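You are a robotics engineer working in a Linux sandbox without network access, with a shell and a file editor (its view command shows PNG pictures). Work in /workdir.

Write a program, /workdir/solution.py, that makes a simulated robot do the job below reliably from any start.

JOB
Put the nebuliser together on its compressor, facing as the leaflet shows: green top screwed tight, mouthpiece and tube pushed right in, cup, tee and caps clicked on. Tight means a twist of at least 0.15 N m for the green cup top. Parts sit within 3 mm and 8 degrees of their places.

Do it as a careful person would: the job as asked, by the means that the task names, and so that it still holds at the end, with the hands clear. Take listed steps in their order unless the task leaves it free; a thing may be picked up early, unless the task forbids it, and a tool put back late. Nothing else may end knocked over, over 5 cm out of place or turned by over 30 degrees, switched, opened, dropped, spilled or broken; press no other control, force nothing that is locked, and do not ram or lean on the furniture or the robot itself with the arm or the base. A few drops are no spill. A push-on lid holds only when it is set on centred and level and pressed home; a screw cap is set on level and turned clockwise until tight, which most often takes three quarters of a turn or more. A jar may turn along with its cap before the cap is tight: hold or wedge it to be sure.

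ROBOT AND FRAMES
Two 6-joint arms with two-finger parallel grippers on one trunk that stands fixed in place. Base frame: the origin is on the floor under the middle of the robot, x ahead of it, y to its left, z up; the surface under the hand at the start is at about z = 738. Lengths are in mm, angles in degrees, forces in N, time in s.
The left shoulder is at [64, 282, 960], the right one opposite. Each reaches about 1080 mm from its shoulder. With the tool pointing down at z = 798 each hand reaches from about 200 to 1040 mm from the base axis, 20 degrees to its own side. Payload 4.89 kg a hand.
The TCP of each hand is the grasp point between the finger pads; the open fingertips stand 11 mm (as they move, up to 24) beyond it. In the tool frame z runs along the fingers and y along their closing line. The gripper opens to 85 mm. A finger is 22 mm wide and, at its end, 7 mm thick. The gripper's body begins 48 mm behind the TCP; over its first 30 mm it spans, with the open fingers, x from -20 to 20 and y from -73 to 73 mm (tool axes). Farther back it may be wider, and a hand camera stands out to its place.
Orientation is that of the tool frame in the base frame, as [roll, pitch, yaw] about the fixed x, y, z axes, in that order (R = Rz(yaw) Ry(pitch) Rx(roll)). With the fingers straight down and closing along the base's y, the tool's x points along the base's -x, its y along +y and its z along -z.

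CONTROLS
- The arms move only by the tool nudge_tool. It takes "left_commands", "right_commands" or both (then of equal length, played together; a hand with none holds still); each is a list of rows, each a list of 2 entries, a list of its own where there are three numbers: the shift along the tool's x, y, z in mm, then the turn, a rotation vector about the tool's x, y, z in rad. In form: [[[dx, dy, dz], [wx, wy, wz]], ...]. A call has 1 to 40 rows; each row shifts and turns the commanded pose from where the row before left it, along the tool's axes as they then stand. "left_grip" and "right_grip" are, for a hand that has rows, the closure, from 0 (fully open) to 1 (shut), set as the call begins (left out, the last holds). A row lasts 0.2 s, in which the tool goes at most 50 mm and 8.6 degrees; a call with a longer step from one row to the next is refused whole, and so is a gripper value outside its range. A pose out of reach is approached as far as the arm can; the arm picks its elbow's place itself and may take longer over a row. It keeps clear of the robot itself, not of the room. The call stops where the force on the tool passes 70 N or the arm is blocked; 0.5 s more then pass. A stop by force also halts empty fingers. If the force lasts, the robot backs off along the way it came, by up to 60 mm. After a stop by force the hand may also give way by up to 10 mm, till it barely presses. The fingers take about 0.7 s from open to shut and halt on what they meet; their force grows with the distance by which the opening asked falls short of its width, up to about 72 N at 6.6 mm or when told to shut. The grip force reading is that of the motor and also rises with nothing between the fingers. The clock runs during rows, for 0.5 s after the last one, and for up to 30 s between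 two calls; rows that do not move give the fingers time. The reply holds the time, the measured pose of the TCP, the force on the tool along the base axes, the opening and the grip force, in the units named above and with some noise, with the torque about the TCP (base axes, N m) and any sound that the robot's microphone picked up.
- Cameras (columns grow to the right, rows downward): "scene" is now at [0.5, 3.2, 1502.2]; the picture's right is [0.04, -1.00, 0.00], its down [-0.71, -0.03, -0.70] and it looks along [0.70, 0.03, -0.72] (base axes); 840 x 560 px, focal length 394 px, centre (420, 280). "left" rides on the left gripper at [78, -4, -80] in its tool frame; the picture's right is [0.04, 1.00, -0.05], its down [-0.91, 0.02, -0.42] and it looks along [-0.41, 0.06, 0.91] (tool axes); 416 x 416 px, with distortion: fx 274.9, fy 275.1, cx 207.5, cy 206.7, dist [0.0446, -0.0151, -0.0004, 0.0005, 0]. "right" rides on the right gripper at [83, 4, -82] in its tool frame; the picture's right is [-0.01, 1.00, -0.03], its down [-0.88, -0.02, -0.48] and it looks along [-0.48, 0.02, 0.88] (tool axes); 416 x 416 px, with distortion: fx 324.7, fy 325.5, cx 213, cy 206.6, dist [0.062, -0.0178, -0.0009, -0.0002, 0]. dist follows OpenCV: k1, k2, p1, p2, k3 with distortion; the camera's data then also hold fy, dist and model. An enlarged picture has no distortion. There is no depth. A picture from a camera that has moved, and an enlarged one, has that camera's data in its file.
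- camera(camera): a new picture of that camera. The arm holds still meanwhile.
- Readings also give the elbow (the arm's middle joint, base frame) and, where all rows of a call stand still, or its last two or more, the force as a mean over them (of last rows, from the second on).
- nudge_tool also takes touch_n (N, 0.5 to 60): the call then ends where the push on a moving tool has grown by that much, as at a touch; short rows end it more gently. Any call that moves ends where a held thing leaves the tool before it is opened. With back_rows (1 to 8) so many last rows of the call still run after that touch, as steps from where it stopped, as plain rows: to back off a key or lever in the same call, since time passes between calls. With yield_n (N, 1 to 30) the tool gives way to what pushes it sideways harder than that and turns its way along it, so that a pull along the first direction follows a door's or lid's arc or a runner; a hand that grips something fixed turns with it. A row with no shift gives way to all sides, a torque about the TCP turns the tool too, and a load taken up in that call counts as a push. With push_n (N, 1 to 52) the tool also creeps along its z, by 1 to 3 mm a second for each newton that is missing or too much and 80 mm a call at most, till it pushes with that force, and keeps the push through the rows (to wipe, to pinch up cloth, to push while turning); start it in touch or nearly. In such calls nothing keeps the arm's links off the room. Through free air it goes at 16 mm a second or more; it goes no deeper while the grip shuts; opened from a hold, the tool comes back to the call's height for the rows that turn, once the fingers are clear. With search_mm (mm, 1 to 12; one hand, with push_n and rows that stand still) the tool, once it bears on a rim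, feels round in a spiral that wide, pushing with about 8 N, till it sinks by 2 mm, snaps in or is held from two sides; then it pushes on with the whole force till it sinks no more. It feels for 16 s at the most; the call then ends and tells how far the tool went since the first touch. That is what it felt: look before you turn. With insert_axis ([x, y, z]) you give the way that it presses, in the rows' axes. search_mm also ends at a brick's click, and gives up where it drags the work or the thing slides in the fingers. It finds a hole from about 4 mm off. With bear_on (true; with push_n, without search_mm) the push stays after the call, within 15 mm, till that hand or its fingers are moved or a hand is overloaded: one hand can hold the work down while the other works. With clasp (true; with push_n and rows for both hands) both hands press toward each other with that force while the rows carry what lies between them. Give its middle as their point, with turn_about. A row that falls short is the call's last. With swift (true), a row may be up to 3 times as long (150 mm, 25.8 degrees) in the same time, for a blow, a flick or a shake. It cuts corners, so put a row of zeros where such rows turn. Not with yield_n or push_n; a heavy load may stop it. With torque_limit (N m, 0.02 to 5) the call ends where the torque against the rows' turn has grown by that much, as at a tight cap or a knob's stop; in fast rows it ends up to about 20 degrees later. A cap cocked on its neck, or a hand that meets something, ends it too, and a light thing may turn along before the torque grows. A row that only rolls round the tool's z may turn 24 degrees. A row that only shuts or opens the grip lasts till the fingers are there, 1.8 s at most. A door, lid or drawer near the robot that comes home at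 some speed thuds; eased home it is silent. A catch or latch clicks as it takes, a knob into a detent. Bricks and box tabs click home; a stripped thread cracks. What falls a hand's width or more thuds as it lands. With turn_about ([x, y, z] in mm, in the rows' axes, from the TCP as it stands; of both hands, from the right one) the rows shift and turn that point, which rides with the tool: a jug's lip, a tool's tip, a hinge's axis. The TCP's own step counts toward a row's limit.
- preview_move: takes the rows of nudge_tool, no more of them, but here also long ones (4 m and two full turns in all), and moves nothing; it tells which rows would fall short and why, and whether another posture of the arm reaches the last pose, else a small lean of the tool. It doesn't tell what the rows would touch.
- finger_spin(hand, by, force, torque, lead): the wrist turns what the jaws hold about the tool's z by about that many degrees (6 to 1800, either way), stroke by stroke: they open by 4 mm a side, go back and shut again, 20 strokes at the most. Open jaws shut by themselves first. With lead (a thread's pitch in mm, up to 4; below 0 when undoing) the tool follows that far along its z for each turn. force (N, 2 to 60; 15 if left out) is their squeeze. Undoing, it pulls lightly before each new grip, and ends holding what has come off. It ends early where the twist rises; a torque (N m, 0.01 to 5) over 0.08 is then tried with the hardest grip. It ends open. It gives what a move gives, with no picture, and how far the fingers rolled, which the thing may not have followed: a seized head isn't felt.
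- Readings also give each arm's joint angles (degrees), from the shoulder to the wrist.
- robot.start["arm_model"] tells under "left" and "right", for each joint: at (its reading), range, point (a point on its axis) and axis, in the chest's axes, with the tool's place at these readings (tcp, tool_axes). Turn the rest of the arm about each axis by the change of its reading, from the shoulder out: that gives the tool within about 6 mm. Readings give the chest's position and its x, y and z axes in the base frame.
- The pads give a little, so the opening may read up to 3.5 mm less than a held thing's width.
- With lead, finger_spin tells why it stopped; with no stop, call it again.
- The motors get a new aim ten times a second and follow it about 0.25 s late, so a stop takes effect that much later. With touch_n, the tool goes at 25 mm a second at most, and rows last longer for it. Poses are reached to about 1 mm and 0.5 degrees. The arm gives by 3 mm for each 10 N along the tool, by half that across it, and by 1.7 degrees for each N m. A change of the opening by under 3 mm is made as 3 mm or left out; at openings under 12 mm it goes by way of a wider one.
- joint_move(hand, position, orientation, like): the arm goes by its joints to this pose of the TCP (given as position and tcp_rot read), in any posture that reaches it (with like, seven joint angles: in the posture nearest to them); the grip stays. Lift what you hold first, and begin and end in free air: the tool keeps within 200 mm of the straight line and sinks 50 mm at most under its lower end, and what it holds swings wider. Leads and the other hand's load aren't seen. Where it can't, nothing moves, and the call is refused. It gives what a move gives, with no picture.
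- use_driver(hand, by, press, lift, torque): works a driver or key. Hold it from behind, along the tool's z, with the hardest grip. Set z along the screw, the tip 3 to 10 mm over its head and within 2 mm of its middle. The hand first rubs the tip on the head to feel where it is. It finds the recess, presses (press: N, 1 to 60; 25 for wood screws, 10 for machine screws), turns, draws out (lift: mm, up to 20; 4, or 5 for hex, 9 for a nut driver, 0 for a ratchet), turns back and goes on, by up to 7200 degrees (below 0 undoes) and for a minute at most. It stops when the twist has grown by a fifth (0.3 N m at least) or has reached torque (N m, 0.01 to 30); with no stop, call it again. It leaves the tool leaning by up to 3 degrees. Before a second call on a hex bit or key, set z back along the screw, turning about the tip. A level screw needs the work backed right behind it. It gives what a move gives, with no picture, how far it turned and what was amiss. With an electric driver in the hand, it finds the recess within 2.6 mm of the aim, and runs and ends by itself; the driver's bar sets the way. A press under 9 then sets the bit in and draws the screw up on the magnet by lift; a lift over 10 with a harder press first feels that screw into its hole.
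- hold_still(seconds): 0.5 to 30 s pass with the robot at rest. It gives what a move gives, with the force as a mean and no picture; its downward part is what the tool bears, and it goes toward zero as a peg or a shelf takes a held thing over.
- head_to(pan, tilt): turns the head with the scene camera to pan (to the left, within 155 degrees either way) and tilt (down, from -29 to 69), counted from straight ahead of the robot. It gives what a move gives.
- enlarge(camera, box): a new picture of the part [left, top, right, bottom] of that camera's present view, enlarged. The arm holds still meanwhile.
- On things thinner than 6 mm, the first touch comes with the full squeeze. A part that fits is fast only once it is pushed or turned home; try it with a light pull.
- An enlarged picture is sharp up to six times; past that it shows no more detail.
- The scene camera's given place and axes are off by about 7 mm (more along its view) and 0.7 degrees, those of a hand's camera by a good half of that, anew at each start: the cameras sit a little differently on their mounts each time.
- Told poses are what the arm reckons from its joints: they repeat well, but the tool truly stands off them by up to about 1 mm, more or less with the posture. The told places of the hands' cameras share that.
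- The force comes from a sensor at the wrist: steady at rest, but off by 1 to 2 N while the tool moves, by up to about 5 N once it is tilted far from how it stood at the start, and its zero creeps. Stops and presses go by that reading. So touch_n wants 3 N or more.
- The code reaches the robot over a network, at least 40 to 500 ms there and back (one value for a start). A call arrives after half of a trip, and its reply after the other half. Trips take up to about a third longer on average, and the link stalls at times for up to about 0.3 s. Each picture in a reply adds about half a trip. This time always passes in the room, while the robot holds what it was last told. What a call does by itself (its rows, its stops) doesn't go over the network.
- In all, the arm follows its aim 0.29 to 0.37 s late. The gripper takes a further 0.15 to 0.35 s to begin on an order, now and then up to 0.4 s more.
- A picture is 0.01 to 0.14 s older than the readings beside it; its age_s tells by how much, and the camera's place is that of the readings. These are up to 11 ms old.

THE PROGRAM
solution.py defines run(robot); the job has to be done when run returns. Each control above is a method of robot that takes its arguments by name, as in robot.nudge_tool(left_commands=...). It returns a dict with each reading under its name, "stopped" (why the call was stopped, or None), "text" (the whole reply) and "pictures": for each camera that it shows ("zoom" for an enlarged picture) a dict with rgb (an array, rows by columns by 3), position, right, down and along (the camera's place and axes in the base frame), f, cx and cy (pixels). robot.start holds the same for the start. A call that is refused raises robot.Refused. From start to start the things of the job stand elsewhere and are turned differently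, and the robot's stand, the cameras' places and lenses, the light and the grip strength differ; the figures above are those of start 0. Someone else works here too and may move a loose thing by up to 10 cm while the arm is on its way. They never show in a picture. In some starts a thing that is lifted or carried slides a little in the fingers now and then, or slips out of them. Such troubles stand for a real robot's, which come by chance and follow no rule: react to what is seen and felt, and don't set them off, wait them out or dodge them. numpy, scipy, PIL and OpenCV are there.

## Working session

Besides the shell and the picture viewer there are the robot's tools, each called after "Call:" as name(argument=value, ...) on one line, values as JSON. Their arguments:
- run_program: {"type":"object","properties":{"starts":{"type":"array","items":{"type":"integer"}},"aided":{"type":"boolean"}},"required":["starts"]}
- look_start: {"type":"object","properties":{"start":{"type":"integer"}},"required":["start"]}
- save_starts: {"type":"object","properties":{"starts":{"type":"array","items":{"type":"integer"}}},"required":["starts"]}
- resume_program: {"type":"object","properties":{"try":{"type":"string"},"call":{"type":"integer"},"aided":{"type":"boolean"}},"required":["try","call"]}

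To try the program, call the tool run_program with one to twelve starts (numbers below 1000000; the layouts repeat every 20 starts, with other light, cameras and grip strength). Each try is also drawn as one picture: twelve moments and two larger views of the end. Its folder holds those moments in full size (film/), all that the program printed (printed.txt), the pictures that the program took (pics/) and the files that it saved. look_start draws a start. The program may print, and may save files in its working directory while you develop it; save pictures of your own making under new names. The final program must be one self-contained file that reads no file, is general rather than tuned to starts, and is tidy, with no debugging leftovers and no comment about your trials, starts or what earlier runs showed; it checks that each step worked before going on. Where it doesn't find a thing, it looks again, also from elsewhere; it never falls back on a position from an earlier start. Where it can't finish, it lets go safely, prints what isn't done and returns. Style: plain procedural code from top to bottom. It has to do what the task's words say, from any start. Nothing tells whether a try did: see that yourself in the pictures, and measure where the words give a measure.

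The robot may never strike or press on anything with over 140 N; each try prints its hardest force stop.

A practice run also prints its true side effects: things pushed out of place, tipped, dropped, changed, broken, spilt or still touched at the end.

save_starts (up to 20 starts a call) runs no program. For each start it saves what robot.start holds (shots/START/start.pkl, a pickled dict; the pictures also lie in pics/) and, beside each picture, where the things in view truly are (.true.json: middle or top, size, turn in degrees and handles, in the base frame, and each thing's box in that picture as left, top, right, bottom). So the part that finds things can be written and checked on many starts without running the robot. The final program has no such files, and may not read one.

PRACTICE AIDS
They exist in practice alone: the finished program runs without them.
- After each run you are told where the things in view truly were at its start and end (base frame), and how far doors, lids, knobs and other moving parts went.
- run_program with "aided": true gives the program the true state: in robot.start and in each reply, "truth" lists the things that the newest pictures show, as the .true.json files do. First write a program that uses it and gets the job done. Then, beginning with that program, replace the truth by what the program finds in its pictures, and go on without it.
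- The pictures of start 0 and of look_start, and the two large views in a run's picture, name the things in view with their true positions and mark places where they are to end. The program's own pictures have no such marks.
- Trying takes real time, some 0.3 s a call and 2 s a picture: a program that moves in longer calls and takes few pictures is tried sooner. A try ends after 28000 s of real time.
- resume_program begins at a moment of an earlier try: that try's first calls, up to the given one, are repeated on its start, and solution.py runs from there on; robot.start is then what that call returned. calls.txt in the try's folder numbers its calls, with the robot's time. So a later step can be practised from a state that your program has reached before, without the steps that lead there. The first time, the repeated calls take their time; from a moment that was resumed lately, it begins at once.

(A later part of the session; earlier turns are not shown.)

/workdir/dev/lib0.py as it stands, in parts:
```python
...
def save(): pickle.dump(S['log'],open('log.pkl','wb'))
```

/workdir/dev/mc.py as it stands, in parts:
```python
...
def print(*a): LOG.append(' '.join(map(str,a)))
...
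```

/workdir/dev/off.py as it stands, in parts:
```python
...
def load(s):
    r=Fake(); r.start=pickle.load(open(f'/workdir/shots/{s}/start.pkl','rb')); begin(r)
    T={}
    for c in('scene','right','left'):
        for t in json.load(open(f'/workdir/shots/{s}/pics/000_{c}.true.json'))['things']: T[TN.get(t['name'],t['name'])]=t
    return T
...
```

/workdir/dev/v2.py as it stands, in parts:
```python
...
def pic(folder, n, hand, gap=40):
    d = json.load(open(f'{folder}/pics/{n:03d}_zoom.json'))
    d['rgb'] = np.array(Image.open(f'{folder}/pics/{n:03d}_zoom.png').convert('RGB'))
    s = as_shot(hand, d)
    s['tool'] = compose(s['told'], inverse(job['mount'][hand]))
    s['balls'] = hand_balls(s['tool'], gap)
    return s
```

Call:
run_program(starts=[500,501,502,503,504,505,506,507,529,535,532,549])

```text
start 500: the program ran to its end; ended at 1298 s after 1182 calls; force stops 0; side effects: none; picture: runs/056_start500/film.png
truly, at the start (base frame, mm): nebuliser compressor middle [735.0, -4.0, 781.0], turned -109.0 degrees; felt filter middle [886.0, 236.0, 747.0], turned -35.0 degrees; blue jet baffle middle [891.0, 173.0, 759.0], turned -164.0 degrees; mouthpiece middle [805.0, -335.0, 754.0], turned 44.0 degrees; ribbed tube middle [781.0, -188.0, 750.0], turned 7.0 degrees; filter cover middle [615.0, -249.0, 749.0], turned 155.0 degrees; nebuliser cup middle [608.0, -12.0, 756.0], turned -85.0 degrees; green cup top middle [605.0, 326.0, 756.0], turned -103.0 degrees; white tee piece middle [643.0, 133.0, 751.0], turned 84.0 degrees; orange valve cap middle [852.0, -136.0, 744.0], turned 153.0 degrees; drying rack middle [851.0, -331.0, 746.0], turned -94.0 degrees
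truly, at the end (base frame, mm): nebuliser compressor middle [734.0, -4.0, 781.0], turned -109.0 degrees; felt filter middle [747.0, -70.0, 814.0], turned -54.0 degrees; blue jet baffle middle [738.0, 19.0, 850.0], turned 177.0 degrees; mouthpiece middle [753.0, 61.0, 900.0], turned -109.0 degrees; ribbed tube middle [716.0, -46.0, 900.0], turned -109.0 degrees; filter cover middle [747.0, -69.0, 816.0], turned -111.0 degrees; nebuliser cup middle [738.0, 19.0, 836.0], turned 65.0 degrees; green cup top middle [738.0, 19.0, 868.0], turned 87.0 degrees; white tee piece middle [738.0, 19.0, 898.0], turned 71.0 degrees; orange valve cap middle [738.0, 19.0, 923.0], turned 165.0 degrees
cup: the cup is not where it was
The nebuliser is put together.

start 501: the program ran to its end; ended at 1264 s after 1091 calls; force stops 0; side effects: none; picture: runs/056_start501/film.png
truly, at the start (base frame, mm): nebuliser compressor middle [636.0, -14.0, 795.0], turned -98.0 degrees; felt filter middle [474.0, -253.0, 760.0], turned 64.0 degrees; blue jet baffle middle [434.0, 100.0, 772.0], turned -17.0 degrees; mouthpiece middle [485.0, -132.0, 762.0], turned 138.0 degrees; ribbed tube middle [591.0, -374.0, 763.0], turned -34.0 degrees; filter cover middle [638.0, -148.0, 762.0], turned 89.0 degrees; nebuliser cup middle [752.0, 131.0, 769.0], turned 1.0 degrees; green cup top middle [439.0, 295.0, 769.0], turned -26.0 degrees; white tee piece middle [648.0, 196.0, 779.0], turned -62.0 degrees; orange valve cap middle [561.0, 225.0, 756.0], turned 163.0 degrees; drying rack middle [689.0, -263.0, 758.0], turned 102.0 degrees; nebuliser leaflet middle [910.0, -52.0, 889.0], turned -92.0 degrees
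truly, at the end (base frame, mm): nebuliser compressor middle [636.0, -12.0, 795.0], turned -99.0 degrees; blue jet baffle middle [635.0, 13.0, 866.0], turned -8.0 degrees; mouthpiece middle [643.0, 58.0, 919.0], turned -99.0 degrees; ribbed tube middle [624.0, -58.0, 918.0], turned -99.0 degrees; filter cover middle [660.0, -77.0, 831.0], turned 81.0 degrees; nebuliser cup middle [635.0, 12.0, 852.0], turned 154.0 degrees; green cup top middle [635.0, 12.0, 885.0], turned 82.0 degrees; white tee piece middle [635.0, 12.0, 917.0], turned -99.0 degrees; orange valve cap middle [635.0, 12.0, 943.0], turned 141.0 degrees
The nebuliser is put together.

start 502: the program ran to its end; ended at 1245 s after 1033 calls; force stops 0; side effects: none; picture: runs/056_start502/film.png
truly, at the start (base frame, mm): nebuliser compressor middle [647.0, -8.0, 791.0], turned 143.0 degrees; felt filter middle [587.0, -193.0, 754.0], turned -42.0 degrees; blue jet baffle middle [506.0, 406.0, 767.0], turned -29.0 degrees; mouthpiece middle [708.0, -247.0, 762.0], turned -95.0 degrees; ribbed tube middle [863.0, -156.0, 757.0], turned 151.0 degrees; filter cover middle [879.0, 36.0, 756.0], turned -10.0 degrees; nebuliser cup middle [527.0, 139.0, 769.0], turned -82.0 degrees; green cup top middle [541.0, 256.0, 763.0], turned 28.0 degrees; white tee piece middle [660.0, 212.0, 758.0], turned -58.0 degrees; orange valve cap middle [859.0, 242.0, 749.0], turned -176.0 degrees; drying rack middle [736.0, -281.0, 751.0], turned -95.0 degrees
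truly, at the end (base frame, mm): nebuliser compressor middle [647.0, -8.0, 791.0], turned 143.0 degrees; blue jet baffle middle [671.0, -20.0, 870.0], turned -68.0 degrees; mouthpiece middle [711.0, -51.0, 927.0], turned 142.0 degrees; ribbed tube middle [608.0, 26.0, 927.0], turned 143.0 degrees; filter cover middle [572.0, 1.0, 831.0], turned -39.0 degrees; nebuliser cup middle [671.0, -20.0, 854.0], turned -85.0 degrees; green cup top middle [671.0, -20.0, 890.0], turned -145.0 degrees; white tee piece middle [671.0, -20.0, 925.0], turned -37.0 degrees; orange valve cap middle [671.0, -20.0, 954.0], turned 162.0 degrees
The nebuliser is put together.

start 503: the program ran to its end; ended at 1318 s after 1105 calls; force stops 0; side effects: none; picture: runs/056_start503/film.png
truly, at the start (base frame, mm): nebuliser compressor middle [709.0, 54.0, 792.0], turned 107.0 degrees; felt filter middle [762.0, 352.0, 755.0], turned 63.0 degrees; blue jet baffle middle [483.0, 100.0, 768.0], turned -85.0 degrees; mouthpiece middle [708.0, -112.0, 757.0], turned -135.0 degrees; ribbed tube middle [878.0, -236.0, 758.0], turned 106.0 degrees; filter cover middle [670.0, 412.0, 757.0], turned -89.0 degrees; nebuliser cup middle [435.0, 212.0, 765.0], turned 16.0 degrees; green cup top middle [686.0, 279.0, 764.0], turned 96.0 degrees; white tee piece middle [797.0, 293.0, 759.0], turned -102.0 degrees; orange valve cap middle [559.0, 122.0, 751.0], turned 7.0 degrees; drying rack middle [685.0, -220.0, 753.0], turned -57.0 degrees
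truly, at the end (base frame, mm): nebuliser compressor middle [710.0, 55.0, 792.0], turned 103.0 degrees; felt filter middle [660.0, 108.0, 829.0], turned 31.0 degrees; blue jet baffle middle [720.0, 31.0, 869.0], turned -86.0 degrees; mouthpiece middle [732.0, -18.0, 924.0], turned 103.0 degrees; ribbed tube middle [702.0, 105.0, 925.0], turned 103.0 degrees; filter cover middle [660.0, 109.0, 831.0], turned -77.0 degrees; nebuliser cup middle [720.0, 31.0, 853.0], turned -26.0 degrees; green cup top middle [720.0, 31.0, 889.0], turned -60.0 degrees; white tee piece middle [720.0, 31.0, 922.0], turned -77.0 degrees; orange valve cap middle [720.0, 31.0, 951.0], turned 6.0 degrees
The nebuliser is put together.

start 504: the program ran to its end; ended at 1384 s after 1164 calls; force stops 0; side effects: none; picture: runs/056_start504/film.png
truly, at the start (base frame, mm): nebuliser compressor middle [722.0, 4.0, 776.0], turned -169.0 degrees; felt filter middle [918.0, -216.0, 742.0], turned -155.0 degrees; blue jet baffle middle [843.0, 114.0, 754.0], turned 61.0 degrees; mouthpiece middle [747.0, -232.0, 750.0], turned -50.0 degrees; ribbed tube middle [884.0, -300.0, 745.0], turned -162.0 degrees; filter cover middle [711.0, 155.0, 744.0], turned 26.0 degrees; nebuliser cup middle [749.0, 398.0, 751.0], turned 53.0 degrees; green cup top middle [605.0, 250.0, 751.0], turned -168.0 degrees; white tee piece middle [884.0, 186.0, 746.0], turned -142.0 degrees; orange valve cap middle [746.0, 255.0, 738.0], turned 125.0 degrees
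truly, at the end (base frame, mm): nebuliser compressor middle [721.0, 5.0, 776.0], turned -169.0 degrees; blue jet baffle middle [744.0, 13.0, 848.0], turned 43.0 degrees; mouthpiece middle [789.0, 22.0, 900.0], turned -169.0 degrees; ribbed tube middle [675.0, 0.0, 900.0], turned -169.0 degrees; filter cover middle [670.0, -40.0, 813.0], turned 10.0 degrees; nebuliser cup middle [744.0, 14.0, 833.0], turned -154.0 degrees; green cup top middle [744.0, 14.0, 866.0], turned -52.0 degrees; white tee piece middle [744.0, 14.0, 897.0], turned -169.0 degrees; orange valve cap middle [744.0, 14.0, 924.0], turned 106.0 degrees
cup: the cup slipped out of the fingers
The nebuliser is put together.

start 505: the program ran to its end; ended at 1955 s after 1287 calls; force stops 0; side effects: none; picture: runs/056_start505/film.png
truly, at the start (base frame, mm): nebuliser compressor middle [686.0, -1.0, 791.0], turned -95.0 degrees; felt filter middle [753.0, 374.0, 757.0], turned 3.0 degrees; blue jet baffle middle [736.0, 329.0, 769.0], turned -168.0 degrees; mouthpiece middle [741.0, -277.0, 764.0], turned -178.0 degrees; ribbed tube middle [883.0, -206.0, 760.0], turned 47.0 degrees; filter cover middle [542.0, 103.0, 759.0], turned -111.0 degrees; nebuliser cup middle [653.0, 327.0, 766.0], turned -117.0 degrees; green cup top middle [557.0, -57.0, 765.0], turned -169.0 degrees; white tee piece middle [686.0, 179.0, 761.0], turned -28.0 degrees; orange valve cap middle [527.0, -180.0, 753.0], turned 64.0 degrees; drying rack middle [742.0, -264.0, 755.0], turned -95.0 degrees
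truly, at the end (base frame, mm): nebuliser compressor middle [682.0, 0.0, 791.0], turned -95.0 degrees; felt filter middle [710.0, -62.0, 825.0], turned -50.0 degrees; blue jet baffle middle [680.0, 24.0, 862.0], turned 173.0 degrees; mouthpiece middle [684.0, 69.0, 914.0], turned -95.0 degrees; ribbed tube middle [674.0, -47.0, 914.0], turned -95.0 degrees; filter cover middle [711.0, -62.0, 827.0], turned -95.0 degrees; nebuliser cup middle [680.0, 24.0, 848.0], turned -29.0 degrees; green cup top middle [680.0, 24.0, 881.0], turned 35.0 degrees; white tee piece middle [680.0, 24.0, 912.0], turned -95.0 degrees; orange valve cap middle [680.0, 24.0, 938.0], turned 73.0 degrees
mouthpiece: the mouthpiece did not slide onto its seat
The nebuliser is put together.

start 506: the program ran to its end; ended at 1294 s after 1200 calls; force stops 0; side effects: none; picture: runs/056_start506/film.png
truly, at the start (base frame, mm): nebuliser compressor middle [771.0, -146.0, 791.0], turned 84.0 degrees; felt filter middle [957.0, 197.0, 758.0], turned 169.0 degrees; blue jet baffle middle [661.0, -3.0, 769.0], turned 2.0 degrees; mouthpiece middle [746.0, -324.0, 765.0], turned -119.0 degrees; ribbed tube middle [808.0, -444.0, 763.0], turned -4.0 degrees; filter cover middle [568.0, -439.0, 760.0], turned -55.0 degrees; nebuliser cup middle [751.0, 38.0, 767.0], turned 180.0 degrees; green cup top middle [675.0, 248.0, 766.0], turned -43.0 degrees; white tee piece middle [864.0, 7.0, 762.0], turned 4.0 degrees; orange valve cap middle [637.0, -299.0, 754.0], turned 157.0 degrees; drying rack middle [757.0, -362.0, 756.0], turned -119.0 degrees
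truly, at the end (base frame, mm): nebuliser compressor middle [771.0, -145.0, 791.0], turned 82.0 degrees; felt filter middle [747.0, -83.0, 825.0], turned 147.0 degrees; blue jet baffle middle [772.0, -169.0, 861.0], turned -9.0 degrees; mouthpiece middle [766.0, -214.0, 912.0], turned 82.0 degrees; ribbed tube middle [782.0, -100.0, 912.0], turned 82.0 degrees; filter cover middle [747.0, -83.0, 827.0], turned -97.0 degrees; nebuliser cup middle [772.0, -169.0, 847.0], turned 107.0 degrees; green cup top middle [772.0, -169.0, 879.0], turned -148.0 degrees; white tee piece middle [772.0, -169.0, 910.0], turned 83.0 degrees; orange valve cap middle [772.0, -169.0, 936.0], turned 164.0 degrees
The nebuliser is put together.

start 507: the program ran to its end; ended at 1571 s after 1295 calls; force stops 0; side effects: none; picture: runs/056_start507/film.png
truly, at the start (base frame, mm): nebuliser compressor middle [636.0, -124.0, 794.0], turned -75.0 degrees; felt filter middle [645.0, 229.0, 757.0], turned 58.0 degrees; blue jet baffle middle [762.0, 302.0, 770.0], turned 85.0 degrees; mouthpiece middle [694.0, -348.0, 759.0], turned -70.0 degrees; ribbed tube middle [852.0, -434.0, 765.0], turned -180.0 degrees; filter cover middle [604.0, -418.0, 759.0], turned -79.0 degrees; nebuliser cup middle [652.0, 287.0, 766.0], turned -25.0 degrees; green cup top middle [644.0, 43.0, 766.0], turned 76.0 degrees; white tee piece middle [756.0, 71.0, 761.0], turned -31.0 degrees; orange valve cap middle [644.0, -260.0, 753.0], turned -73.0 degrees; drying rack middle [804.0, -399.0, 755.0], turned -38.0 degrees
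truly, at the end (base frame, mm): nebuliser compressor middle [634.0, -124.0, 794.0], turned -76.0 degrees; felt filter middle [685.0, -177.0, 831.0], turned -15.0 degrees; blue jet baffle middle [623.0, -100.0, 871.0], turned 84.0 degrees; mouthpiece middle [611.0, -52.0, 927.0], turned -76.0 degrees; ribbed tube middle [641.0, -175.0, 927.0], turned -77.0 degrees; filter cover middle [685.0, -178.0, 833.0], turned -76.0 degrees; nebuliser cup middle [623.0, -100.0, 855.0], turned -36.0 degrees; green cup top middle [623.0, -100.0, 891.0], turned -163.0 degrees; white tee piece middle [623.0, -100.0, 925.0], turned 104.0 degrees; orange valve cap middle [623.0, -100.0, 953.0], turned -150.0 degrees
The nebuliser is put together.

start 529: the program ran to its end; ended at 1772 s after 1233 calls; force stops 0; side effects: none; picture: runs/056_start529/film.png
truly, at the start (base frame, mm): nebuliser compressor middle [690.0, 18.0, 785.0], turned -23.0 degrees; felt filter middle [903.0, -115.0, 751.0], turned 179.0 degrees; blue jet baffle middle [800.0, 219.0, 763.0], turned 82.0 degrees; mouthpiece middle [628.0, -194.0, 754.0], turned 54.0 degrees; ribbed tube middle [773.0, -306.0, 758.0], turned -8.0 degrees; filter cover middle [553.0, 113.0, 753.0], turned -172.0 degrees; nebuliser cup middle [585.0, 278.0, 760.0], turned -175.0 degrees; green cup top middle [813.0, -151.0, 760.0], turned 110.0 degrees; white tee piece middle [687.0, 158.0, 755.0], turned 171.0 degrees; orange valve cap middle [656.0, 271.0, 748.0], turned -73.0 degrees; drying rack middle [700.0, -256.0, 750.0], turned -46.0 degrees
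truly, at the end (base frame, mm): nebuliser compressor middle [661.0, -29.0, 785.0], turned -20.0 degrees; blue jet baffle middle [638.0, -24.0, 854.0], turned 66.0 degrees; mouthpiece middle [596.0, -9.0, 905.0], turned -20.0 degrees; ribbed tube middle [702.0, -49.0, 905.0], turned -21.0 degrees; filter cover middle [726.0, -18.0, 820.0], turned 160.0 degrees; nebuliser cup middle [638.0, -24.0, 840.0], turned 152.0 degrees; green cup top middle [638.0, -24.0, 873.0], turned 16.0 degrees; white tee piece middle [638.0, -24.0, 903.0], turned 160.0 degrees; orange valve cap middle [638.0, -24.0, 929.0], turned -92.0 degrees
filter: the compressor is not measured well
tee: the tee slipped out of the fingers
The nebuliser is put together.

start 535: the program ran to its end; ended at 1338 s after 1131 calls; force stops 0; side effects: none; picture: runs/056_start535/film.png
truly, at the start (base frame, mm): nebuliser compressor middle [618.0, -19.0, 791.0], turned -173.0 degrees; felt filter middle [765.0, 177.0, 758.0], turned -111.0 degrees; blue jet baffle middle [468.0, 196.0, 769.0], turned -157.0 degrees; mouthpiece middle [668.0, -278.0, 764.0], turned -21.0 degrees; ribbed tube middle [831.0, -278.0, 760.0], turned -179.0 degrees; filter cover middle [722.0, -114.0, 759.0], turned 19.0 degrees; nebuliser cup middle [504.0, 294.0, 766.0], turned 41.0 degrees; green cup top middle [382.0, 226.0, 766.0], turned -40.0 degrees; white tee piece middle [553.0, 162.0, 761.0], turned -119.0 degrees; orange valve cap middle [460.0, -132.0, 754.0], turned 95.0 degrees; drying rack middle [700.0, -231.0, 756.0], turned -82.0 degrees; nebuliser leaflet middle [916.0, 142.0, 878.0], turned -93.0 degrees
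truly, at the end (base frame, mm): nebuliser compressor middle [618.0, -19.0, 791.0], turned -172.0 degrees; felt filter middle [566.0, -59.0, 824.0], turned -134.0 degrees; blue jet baffle middle [641.0, -11.0, 860.0], turned -161.0 degrees; mouthpiece middle [567.0, -111.0, 760.0], turned 10.0 degrees; ribbed tube middle [831.0, -278.0, 760.0], turned -179.0 degrees; filter cover middle [565.0, -59.0, 826.0], turned 5.0 degrees; nebuliser cup middle [640.0, -11.0, 846.0], turned 142.0 degrees; green cup top middle [640.0, -11.0, 878.0], turned 179.0 degrees; white tee piece middle [640.0, -11.0, 909.0], turned -172.0 degrees; orange valve cap middle [640.0, -11.0, 934.0], turned 104.0 degrees
tee: the tee is not where it was
tee: no clear way for the left hand
tee: the tee slid in the fingers
mouthpiece: the mouthpiece slipped out of the fingers
mouthpiece: no hand can get at the mouthpiece
mouthpiece: no hand can get at the mouthpiece
mouthpiece: no hand can get at the mouthpiece
mouthpiece: no hand can get at the mouthpiece
mouthpiece: no hand can get at the mouthpiece
mouthpiece: no hand can get at the mouthpiece
mouthpiece: no hand can get at the mouthpiece
mouthpiece: no hand can get at the mouthpiece
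mouthpiece: no hand can get at the mouthpiece
Not done: mouthpiece, tube, last check of the top

start 532: the program ran to its end; ended at 1386 s after 1225 calls; force stops 0; side effects: none; picture: runs/056_start532/film.png
truly, at the start (base frame, mm): nebuliser compressor middle [693.0, -54.0, 790.0], turned -90.0 degrees; felt filter middle [894.0, -49.0, 752.0], turned -169.0 degrees; blue jet baffle middle [595.0, 83.0, 765.0], turned -54.0 degrees; mouthpiece middle [666.0, -333.0, 760.0], turned -81.0 degrees; ribbed tube middle [775.0, -243.0, 759.0], turned 36.0 degrees; filter cover middle [843.0, -171.0, 755.0], turned -80.0 degrees; nebuliser cup middle [711.0, 217.0, 762.0], turned -178.0 degrees; green cup top middle [513.0, -19.0, 762.0], turned -24.0 degrees; white tee piece middle [847.0, 180.0, 757.0], turned -5.0 degrees; orange valve cap middle [665.0, 114.0, 748.0], turned 157.0 degrees; drying rack middle [683.0, -281.0, 750.0], turned -57.0 degrees
truly, at the end (base frame, mm): nebuliser compressor middle [693.0, -54.0, 790.0], turned -90.0 degrees; felt filter middle [730.0, -118.0, 827.0], turned -169.0 degrees; blue jet baffle middle [689.0, -28.0, 866.0], turned -53.0 degrees; mouthpiece middle [688.0, 21.0, 923.0], turned -89.0 degrees; ribbed tube middle [690.0, -104.0, 922.0], turned -90.0 degrees; filter cover middle [730.0, -117.0, 829.0], turned -90.0 degrees; nebuliser cup middle [689.0, -28.0, 851.0], turned 139.0 degrees; green cup top middle [689.0, -28.0, 886.0], turned 51.0 degrees; white tee piece middle [689.0, -28.0, 920.0], turned -89.0 degrees; orange valve cap middle [689.0, -28.0, 948.0], turned 161.0 degrees
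mouthpiece: the mouthpiece is not right home
The nebuliser is put together.

start 549: the program ran to its end; ended at 1259 s after 1057 calls; force stops 0; side effects: none; picture: runs/056_start549/film.png
truly, at the start (base frame, mm): nebuliser compressor middle [690.0, 18.0, 785.0], turned -23.0 degrees; felt filter middle [903.0, -115.0, 751.0], turned 179.0 degrees; blue jet baffle middle [800.0, 219.0, 763.0], turned 82.0 degrees; mouthpiece middle [628.0, -194.0, 754.0], turned 54.0 degrees; ribbed tube middle [773.0, -306.0, 758.0], turned -8.0 degrees; filter cover middle [553.0, 113.0, 753.0], turned -172.0 degrees; nebuliser cup middle [585.0, 278.0, 760.0], turned -175.0 degrees; green cup top middle [813.0, -151.0, 760.0], turned 110.0 degrees; white tee piece middle [687.0, 158.0, 755.0], turned 171.0 degrees; orange valve cap middle [656.0, 271.0, 748.0], turned -73.0 degrees; drying rack middle [700.0, -256.0, 750.0], turned -46.0 degrees
truly, at the end (base frame, mm): nebuliser compressor middle [689.0, 17.0, 785.0], turned -23.0 degrees; blue jet baffle middle [665.0, 22.0, 854.0], turned 60.0 degrees; mouthpiece middle [624.0, 40.0, 905.0], turned -23.0 degrees; ribbed tube middle [729.0, -5.0, 905.0], turned -23.0 degrees; filter cover middle [755.0, 25.0, 820.0], turned 156.0 degrees; nebuliser cup middle [666.0, 22.0, 840.0], turned 151.0 degrees; green cup top middle [666.0, 22.0, 873.0], turned 26.0 degrees; white tee piece middle [666.0, 22.0, 903.0], turned 157.0 degrees; orange valve cap middle [666.0, 22.0, 929.0], turned -95.0 degrees
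The nebuliser is put together.
```

```bash
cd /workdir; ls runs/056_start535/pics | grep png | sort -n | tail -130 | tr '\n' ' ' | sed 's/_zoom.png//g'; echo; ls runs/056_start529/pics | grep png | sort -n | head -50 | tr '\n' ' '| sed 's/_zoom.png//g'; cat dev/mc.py
```

```text
699 703_scene.png 704 705 706 707 708 709 714 719 724 732 737 743_scene.png 744 745 746 747 748 749 754 762 771 776 797 802 810 820 825 831 851 856 860_scene.png 861 862 863 864 865 866 871 879 886 891 893 948 953 962 972 977 979 1005 1011 1019 1026 1033_scene.png 1034 1035 1036 1037 1038 1039 1044 1049 1054 1059 1064 1068_scene.png 1069 1070 1071 1072 1073 1074 1079 1083_scene.png 1084 1085 1086 1087 1088 1089 1094 1098_scene.png 1099 1100 1101 1102 1103 1104 1109 1113_scene.png 1114 1115 1116 1117 1118 1119 1124 1128_scene.png 1129 1130 1131 1132 1133 1134 1139 1143_scene.png 1144 1145 1146 1147 1148 1149 1154 1158_scene.png 1159 1160 1161 1162 1163 1164 1169 1173_scene.png 1174 1175 1176 1177 1178 1179 1184 
000_left.png 000_right.png 000_scene.png 009_scene.png 010 011 012 013 014 015 021 024 030 036 042 051 054 060 066 072 077_scene.png 078 079 080 081 082 083 089 092 098 104 109 119 121 127 133 138 143_scene.png 144 145 146 147 148 149 155 161 167 176 181 190 # offline kinematic Monte Carlo of planner + routes: python dev/mc.py first last [v]
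import os; os.environ['OMP_NUM_THREADS']='1'; os.environ['OPENBLAS_NUM_THREADS']='1'
import pickle,json,time,sys,glob,traceback
for f in 'p0_head p1_arm p2_fit p3_find p4_hand p5_run'.split(): exec(compile(open(f'/workdir/dev/{f}.py').read(),f,'exec'))
np.set_printoptions(precision=2,suppress=True,linewidth=170)
class Fake:
    class Refused(Exception): pass
FILES=sorted(glob.glob('/workdir/runs/026_*/job_filter.pkl')+glob.glob('/workdir/runs/028_start21*/job_filter.pkl'))
GAP={}; TRUE={}; LOG=[]
def reading(h,n): return np.array(GAP[h]) if n=='finger_gap' else np.zeros(7 if n=='joint angles' else 3)
def tool_pose(h): return job['aim'][h] if 'aim' in job else (np.array(job['robot'].start[h+'_position']),pointing_down())
def send(h,poses,**o):
    for p in poses[-1:]:
        if posture(h,p) is None and apart(p,job['aim'][h])>1: LOG.append('(reach in %s)'%'<'.join(f.name for f in traceback.extract_stack()[-2:-5:-1]))
    job['aim'][h]=poses[-1]
    if h+'_grip' in o: GAP[h]=FULL_GAP*(1-o[h+'_grip'])
    return {'stopped':None}
def in_reach(h,p): return True
def fit(name,pose,*a,**k): return pose,0.8
def close_up(h,point,width): return {'told':compose(tool_pose(h),job['mount'][h]),'balls':np.zeros((0,4))}
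def follow_compressor(s): pass
def advance(h,goal,*a): job['aim'][h]=goal; job['clicks due']=0 if not job['held'][h] else job['clicks due']; return 0
def close_on(h,n,g,w): send(h,[g]); GAP[h]=w; tare(h)
def screw(h,a): pass
def tighten(h,n): return True
def recognise(name,shots,point,reach): TRUE[name]=job['poses'].get(name,TRUE[name]); return TRUE[name],0.8
def survey():
    for h in HANDS:
        if job['held'][h]: put_aside(h)
    for h in HANDS: rest(h)
    for n in SEATS:
        if n not in job['poses']: job['poses'][n]=TRUE[n]
def free(n,pose):
    if n=='compressor':
        b=blocks_of(n,pose)[0]; pts=b[0]+np.array([(x,y,z) for x in np.linspace(-1,1,13) for y in np.linspace(-1,1,9) for z in(-.9,-.5,0,1)])*CASE_HALF*job['scale']@b[1].T
    else: pts=points_of(n,pose)[::5]
    m,A,h,_=job['room']['leaflet']; q=(pts-m)@A
    if ((q[:,0]>0)&(abs(q[:,1])<h[1]+30)).any(): return False
    return room_left(pts,obstacles((n,'table'))).min()>20 and on_table(pts).min()>40 and pts[:,0].min()>360 and pts[:,0].max()<975 and abs(pts[:,1]).max()<490
def setup(seed):
    rng=np.random.default_rng(seed); f=FILES[seed%20]
    r=Fake(); r.start=pickle.load(open(f'/workdir/shots/{seed%20}/start.pkl','rb')); GAP.update(left=85,right=85); begin(r)
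    job.update(pickle.load(open(f,'rb'))); job['done']=[]; job['aim']={h:resting_pose(h) for h in HANDS}; job['clicks due']=0
    m,A,h,_=job['room']['leaflet']; job['room']['leaflet']=block(m+A[:,2]*18,A,[4,235,180])  # LEAFLET
    job['poses']['filter']=np.array([rng.uniform(480,950),rng.uniform(-300,380),job['table']]),np.eye(3)
    for n in ['filter','compressor']+list(SEATS)+['compressor']:
        P,R=job['poses'][n]
        if n in SIDEWAYS and rng.random()<.4: continue
        for k in range(200):
            d=np.r_[rng.uniform(-1,1,2)*(50 if n=='compressor' else 90+k),0]; Y=turn(UP,rng.uniform(0,360))
            if n=='compressor': m=on_compressor(*CASE_MIDDLE); pose=(m+d+Y@(P-m),Y@R)
            else: pose=set_on(n,Y@R,np.r_[middle_of(n,(P,R))[:2],job['table']]+d)
            if free(n,pose): job['poses'][n]=pose; break
    TRUE.clear(); TRUE.update(job['poses']); LOG.clear()
_print=print
def print(*a): LOG.append(' '.join(map(str,a)))
def trial(seed,until=None):
    setup(seed)
    for n in SEATS:
        if not examine(n,foot_of(n,job['poses'][n]),18): LOG.append('UNSEEN '+n)
    for step in [*SEATS,'last']:
        if step==until: return
        if not persevere(step): return 'FAIL '+step
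    for h in HANDS: rest(h)
    return 'ok'
if __name__=='__main__' and len(sys.argv)>2:
    for seed in (range(int(sys.argv[1]),int(sys.argv[2])) if sys.argv[1]!='-' else map(int,sys.argv[2:])):
        t=time.time()
        try: res=trial(seed)
        except Exception as e: res='CRASH '+traceback.format_exc()[-400:]
        from itertools import groupby
        _print(seed,res,'%.0fs'%(time.time()-t),'; '.join('%s x%d'%(k,len(list(g))) for k,g in groupby(LOG)),flush=True)
```

View /workdir/runs/056_start535/film.png

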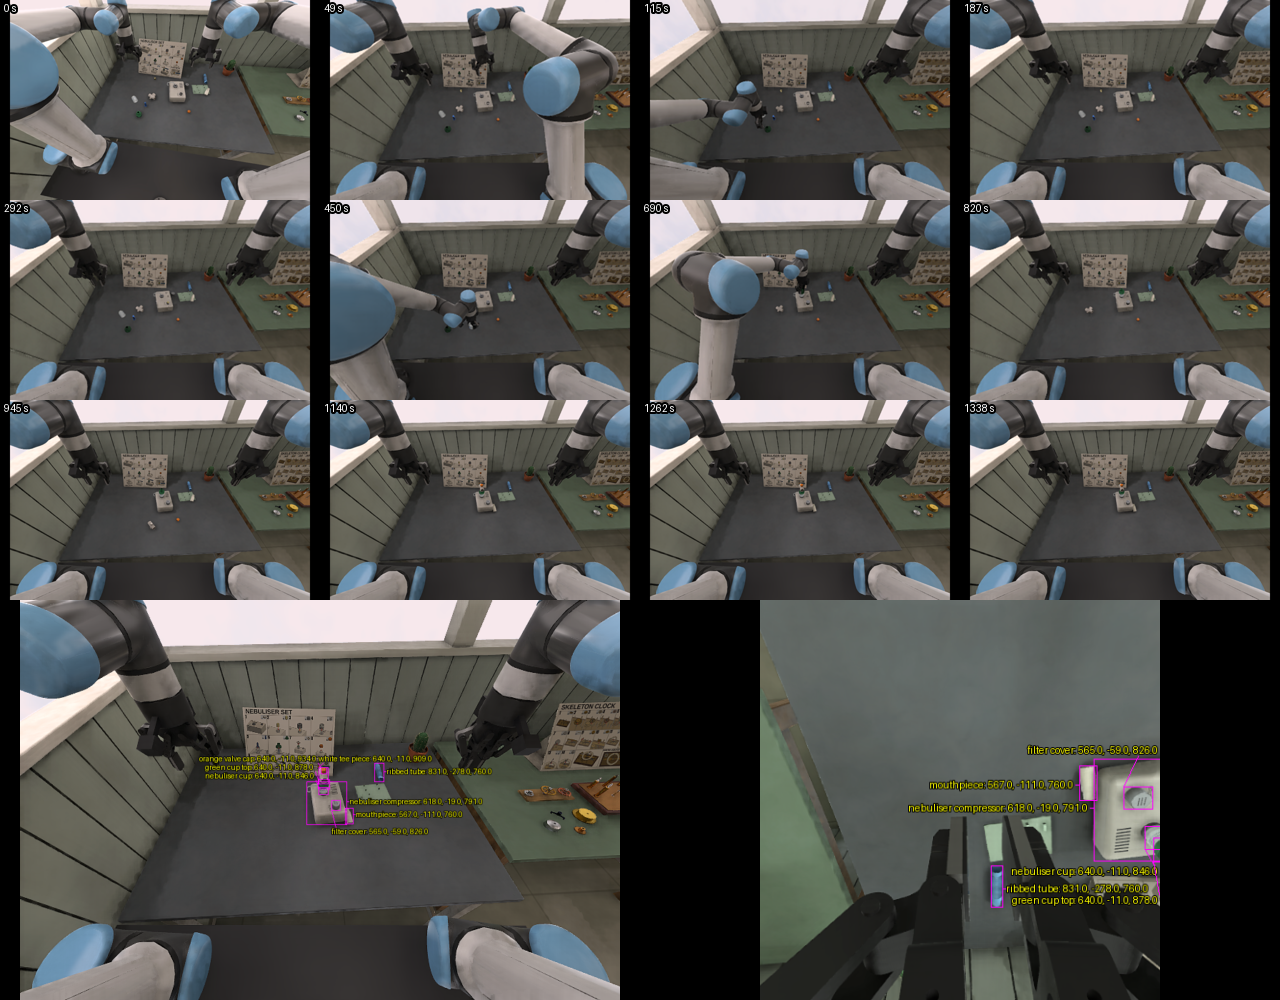

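```bash
cd /workdir && python3 - <<'E'
from PIL import Image, ImageDraw
names=[('535',n) for n in ('1019','1026','1044','1049','1054','1059','1064','1079')]+[('529',n) for n in ('011','021','024','030','036','042','051','079')]
W=380
im=Image.new('RGB',(W*4,W*4))
for i,(s,n) in enumerate(names):
    a=Image.open(f'/workdir/runs/056_start{s}/pics/{n}_zoom.png'); a.thumbnail((W,W))
    ImageDraw.Draw(a).text((5,5),s+' '+n,fill='yellow')
    im.paste(a,((i%4)*W,(i//4)*W))
im.save('/tmp/m.png')
import json
for n in ('021','024','030','036','042','051','054','060','066','072'): print(n,json.load(open(f'/workdir/runs/056_start529/pics/{n}_zoom.json'))['position'])
E
```

```text
021 [615.8, 70.3, 1180.1]
024 [615.8, 70.3, 1180.1]
030 [699.7, 69.4, 974.9]
036 [562.1, 105.6, 925.8]
042 [573.7, -122.7, 1072.5]
051 [632.7, -22.6, 1178.8]
054 [632.7, -22.6, 1178.8]
060 [638.3, 12.9, 974.4]
066 [546.0, -98.8, 924.2]
072 [757.2, -189.4, 1069.8]
```

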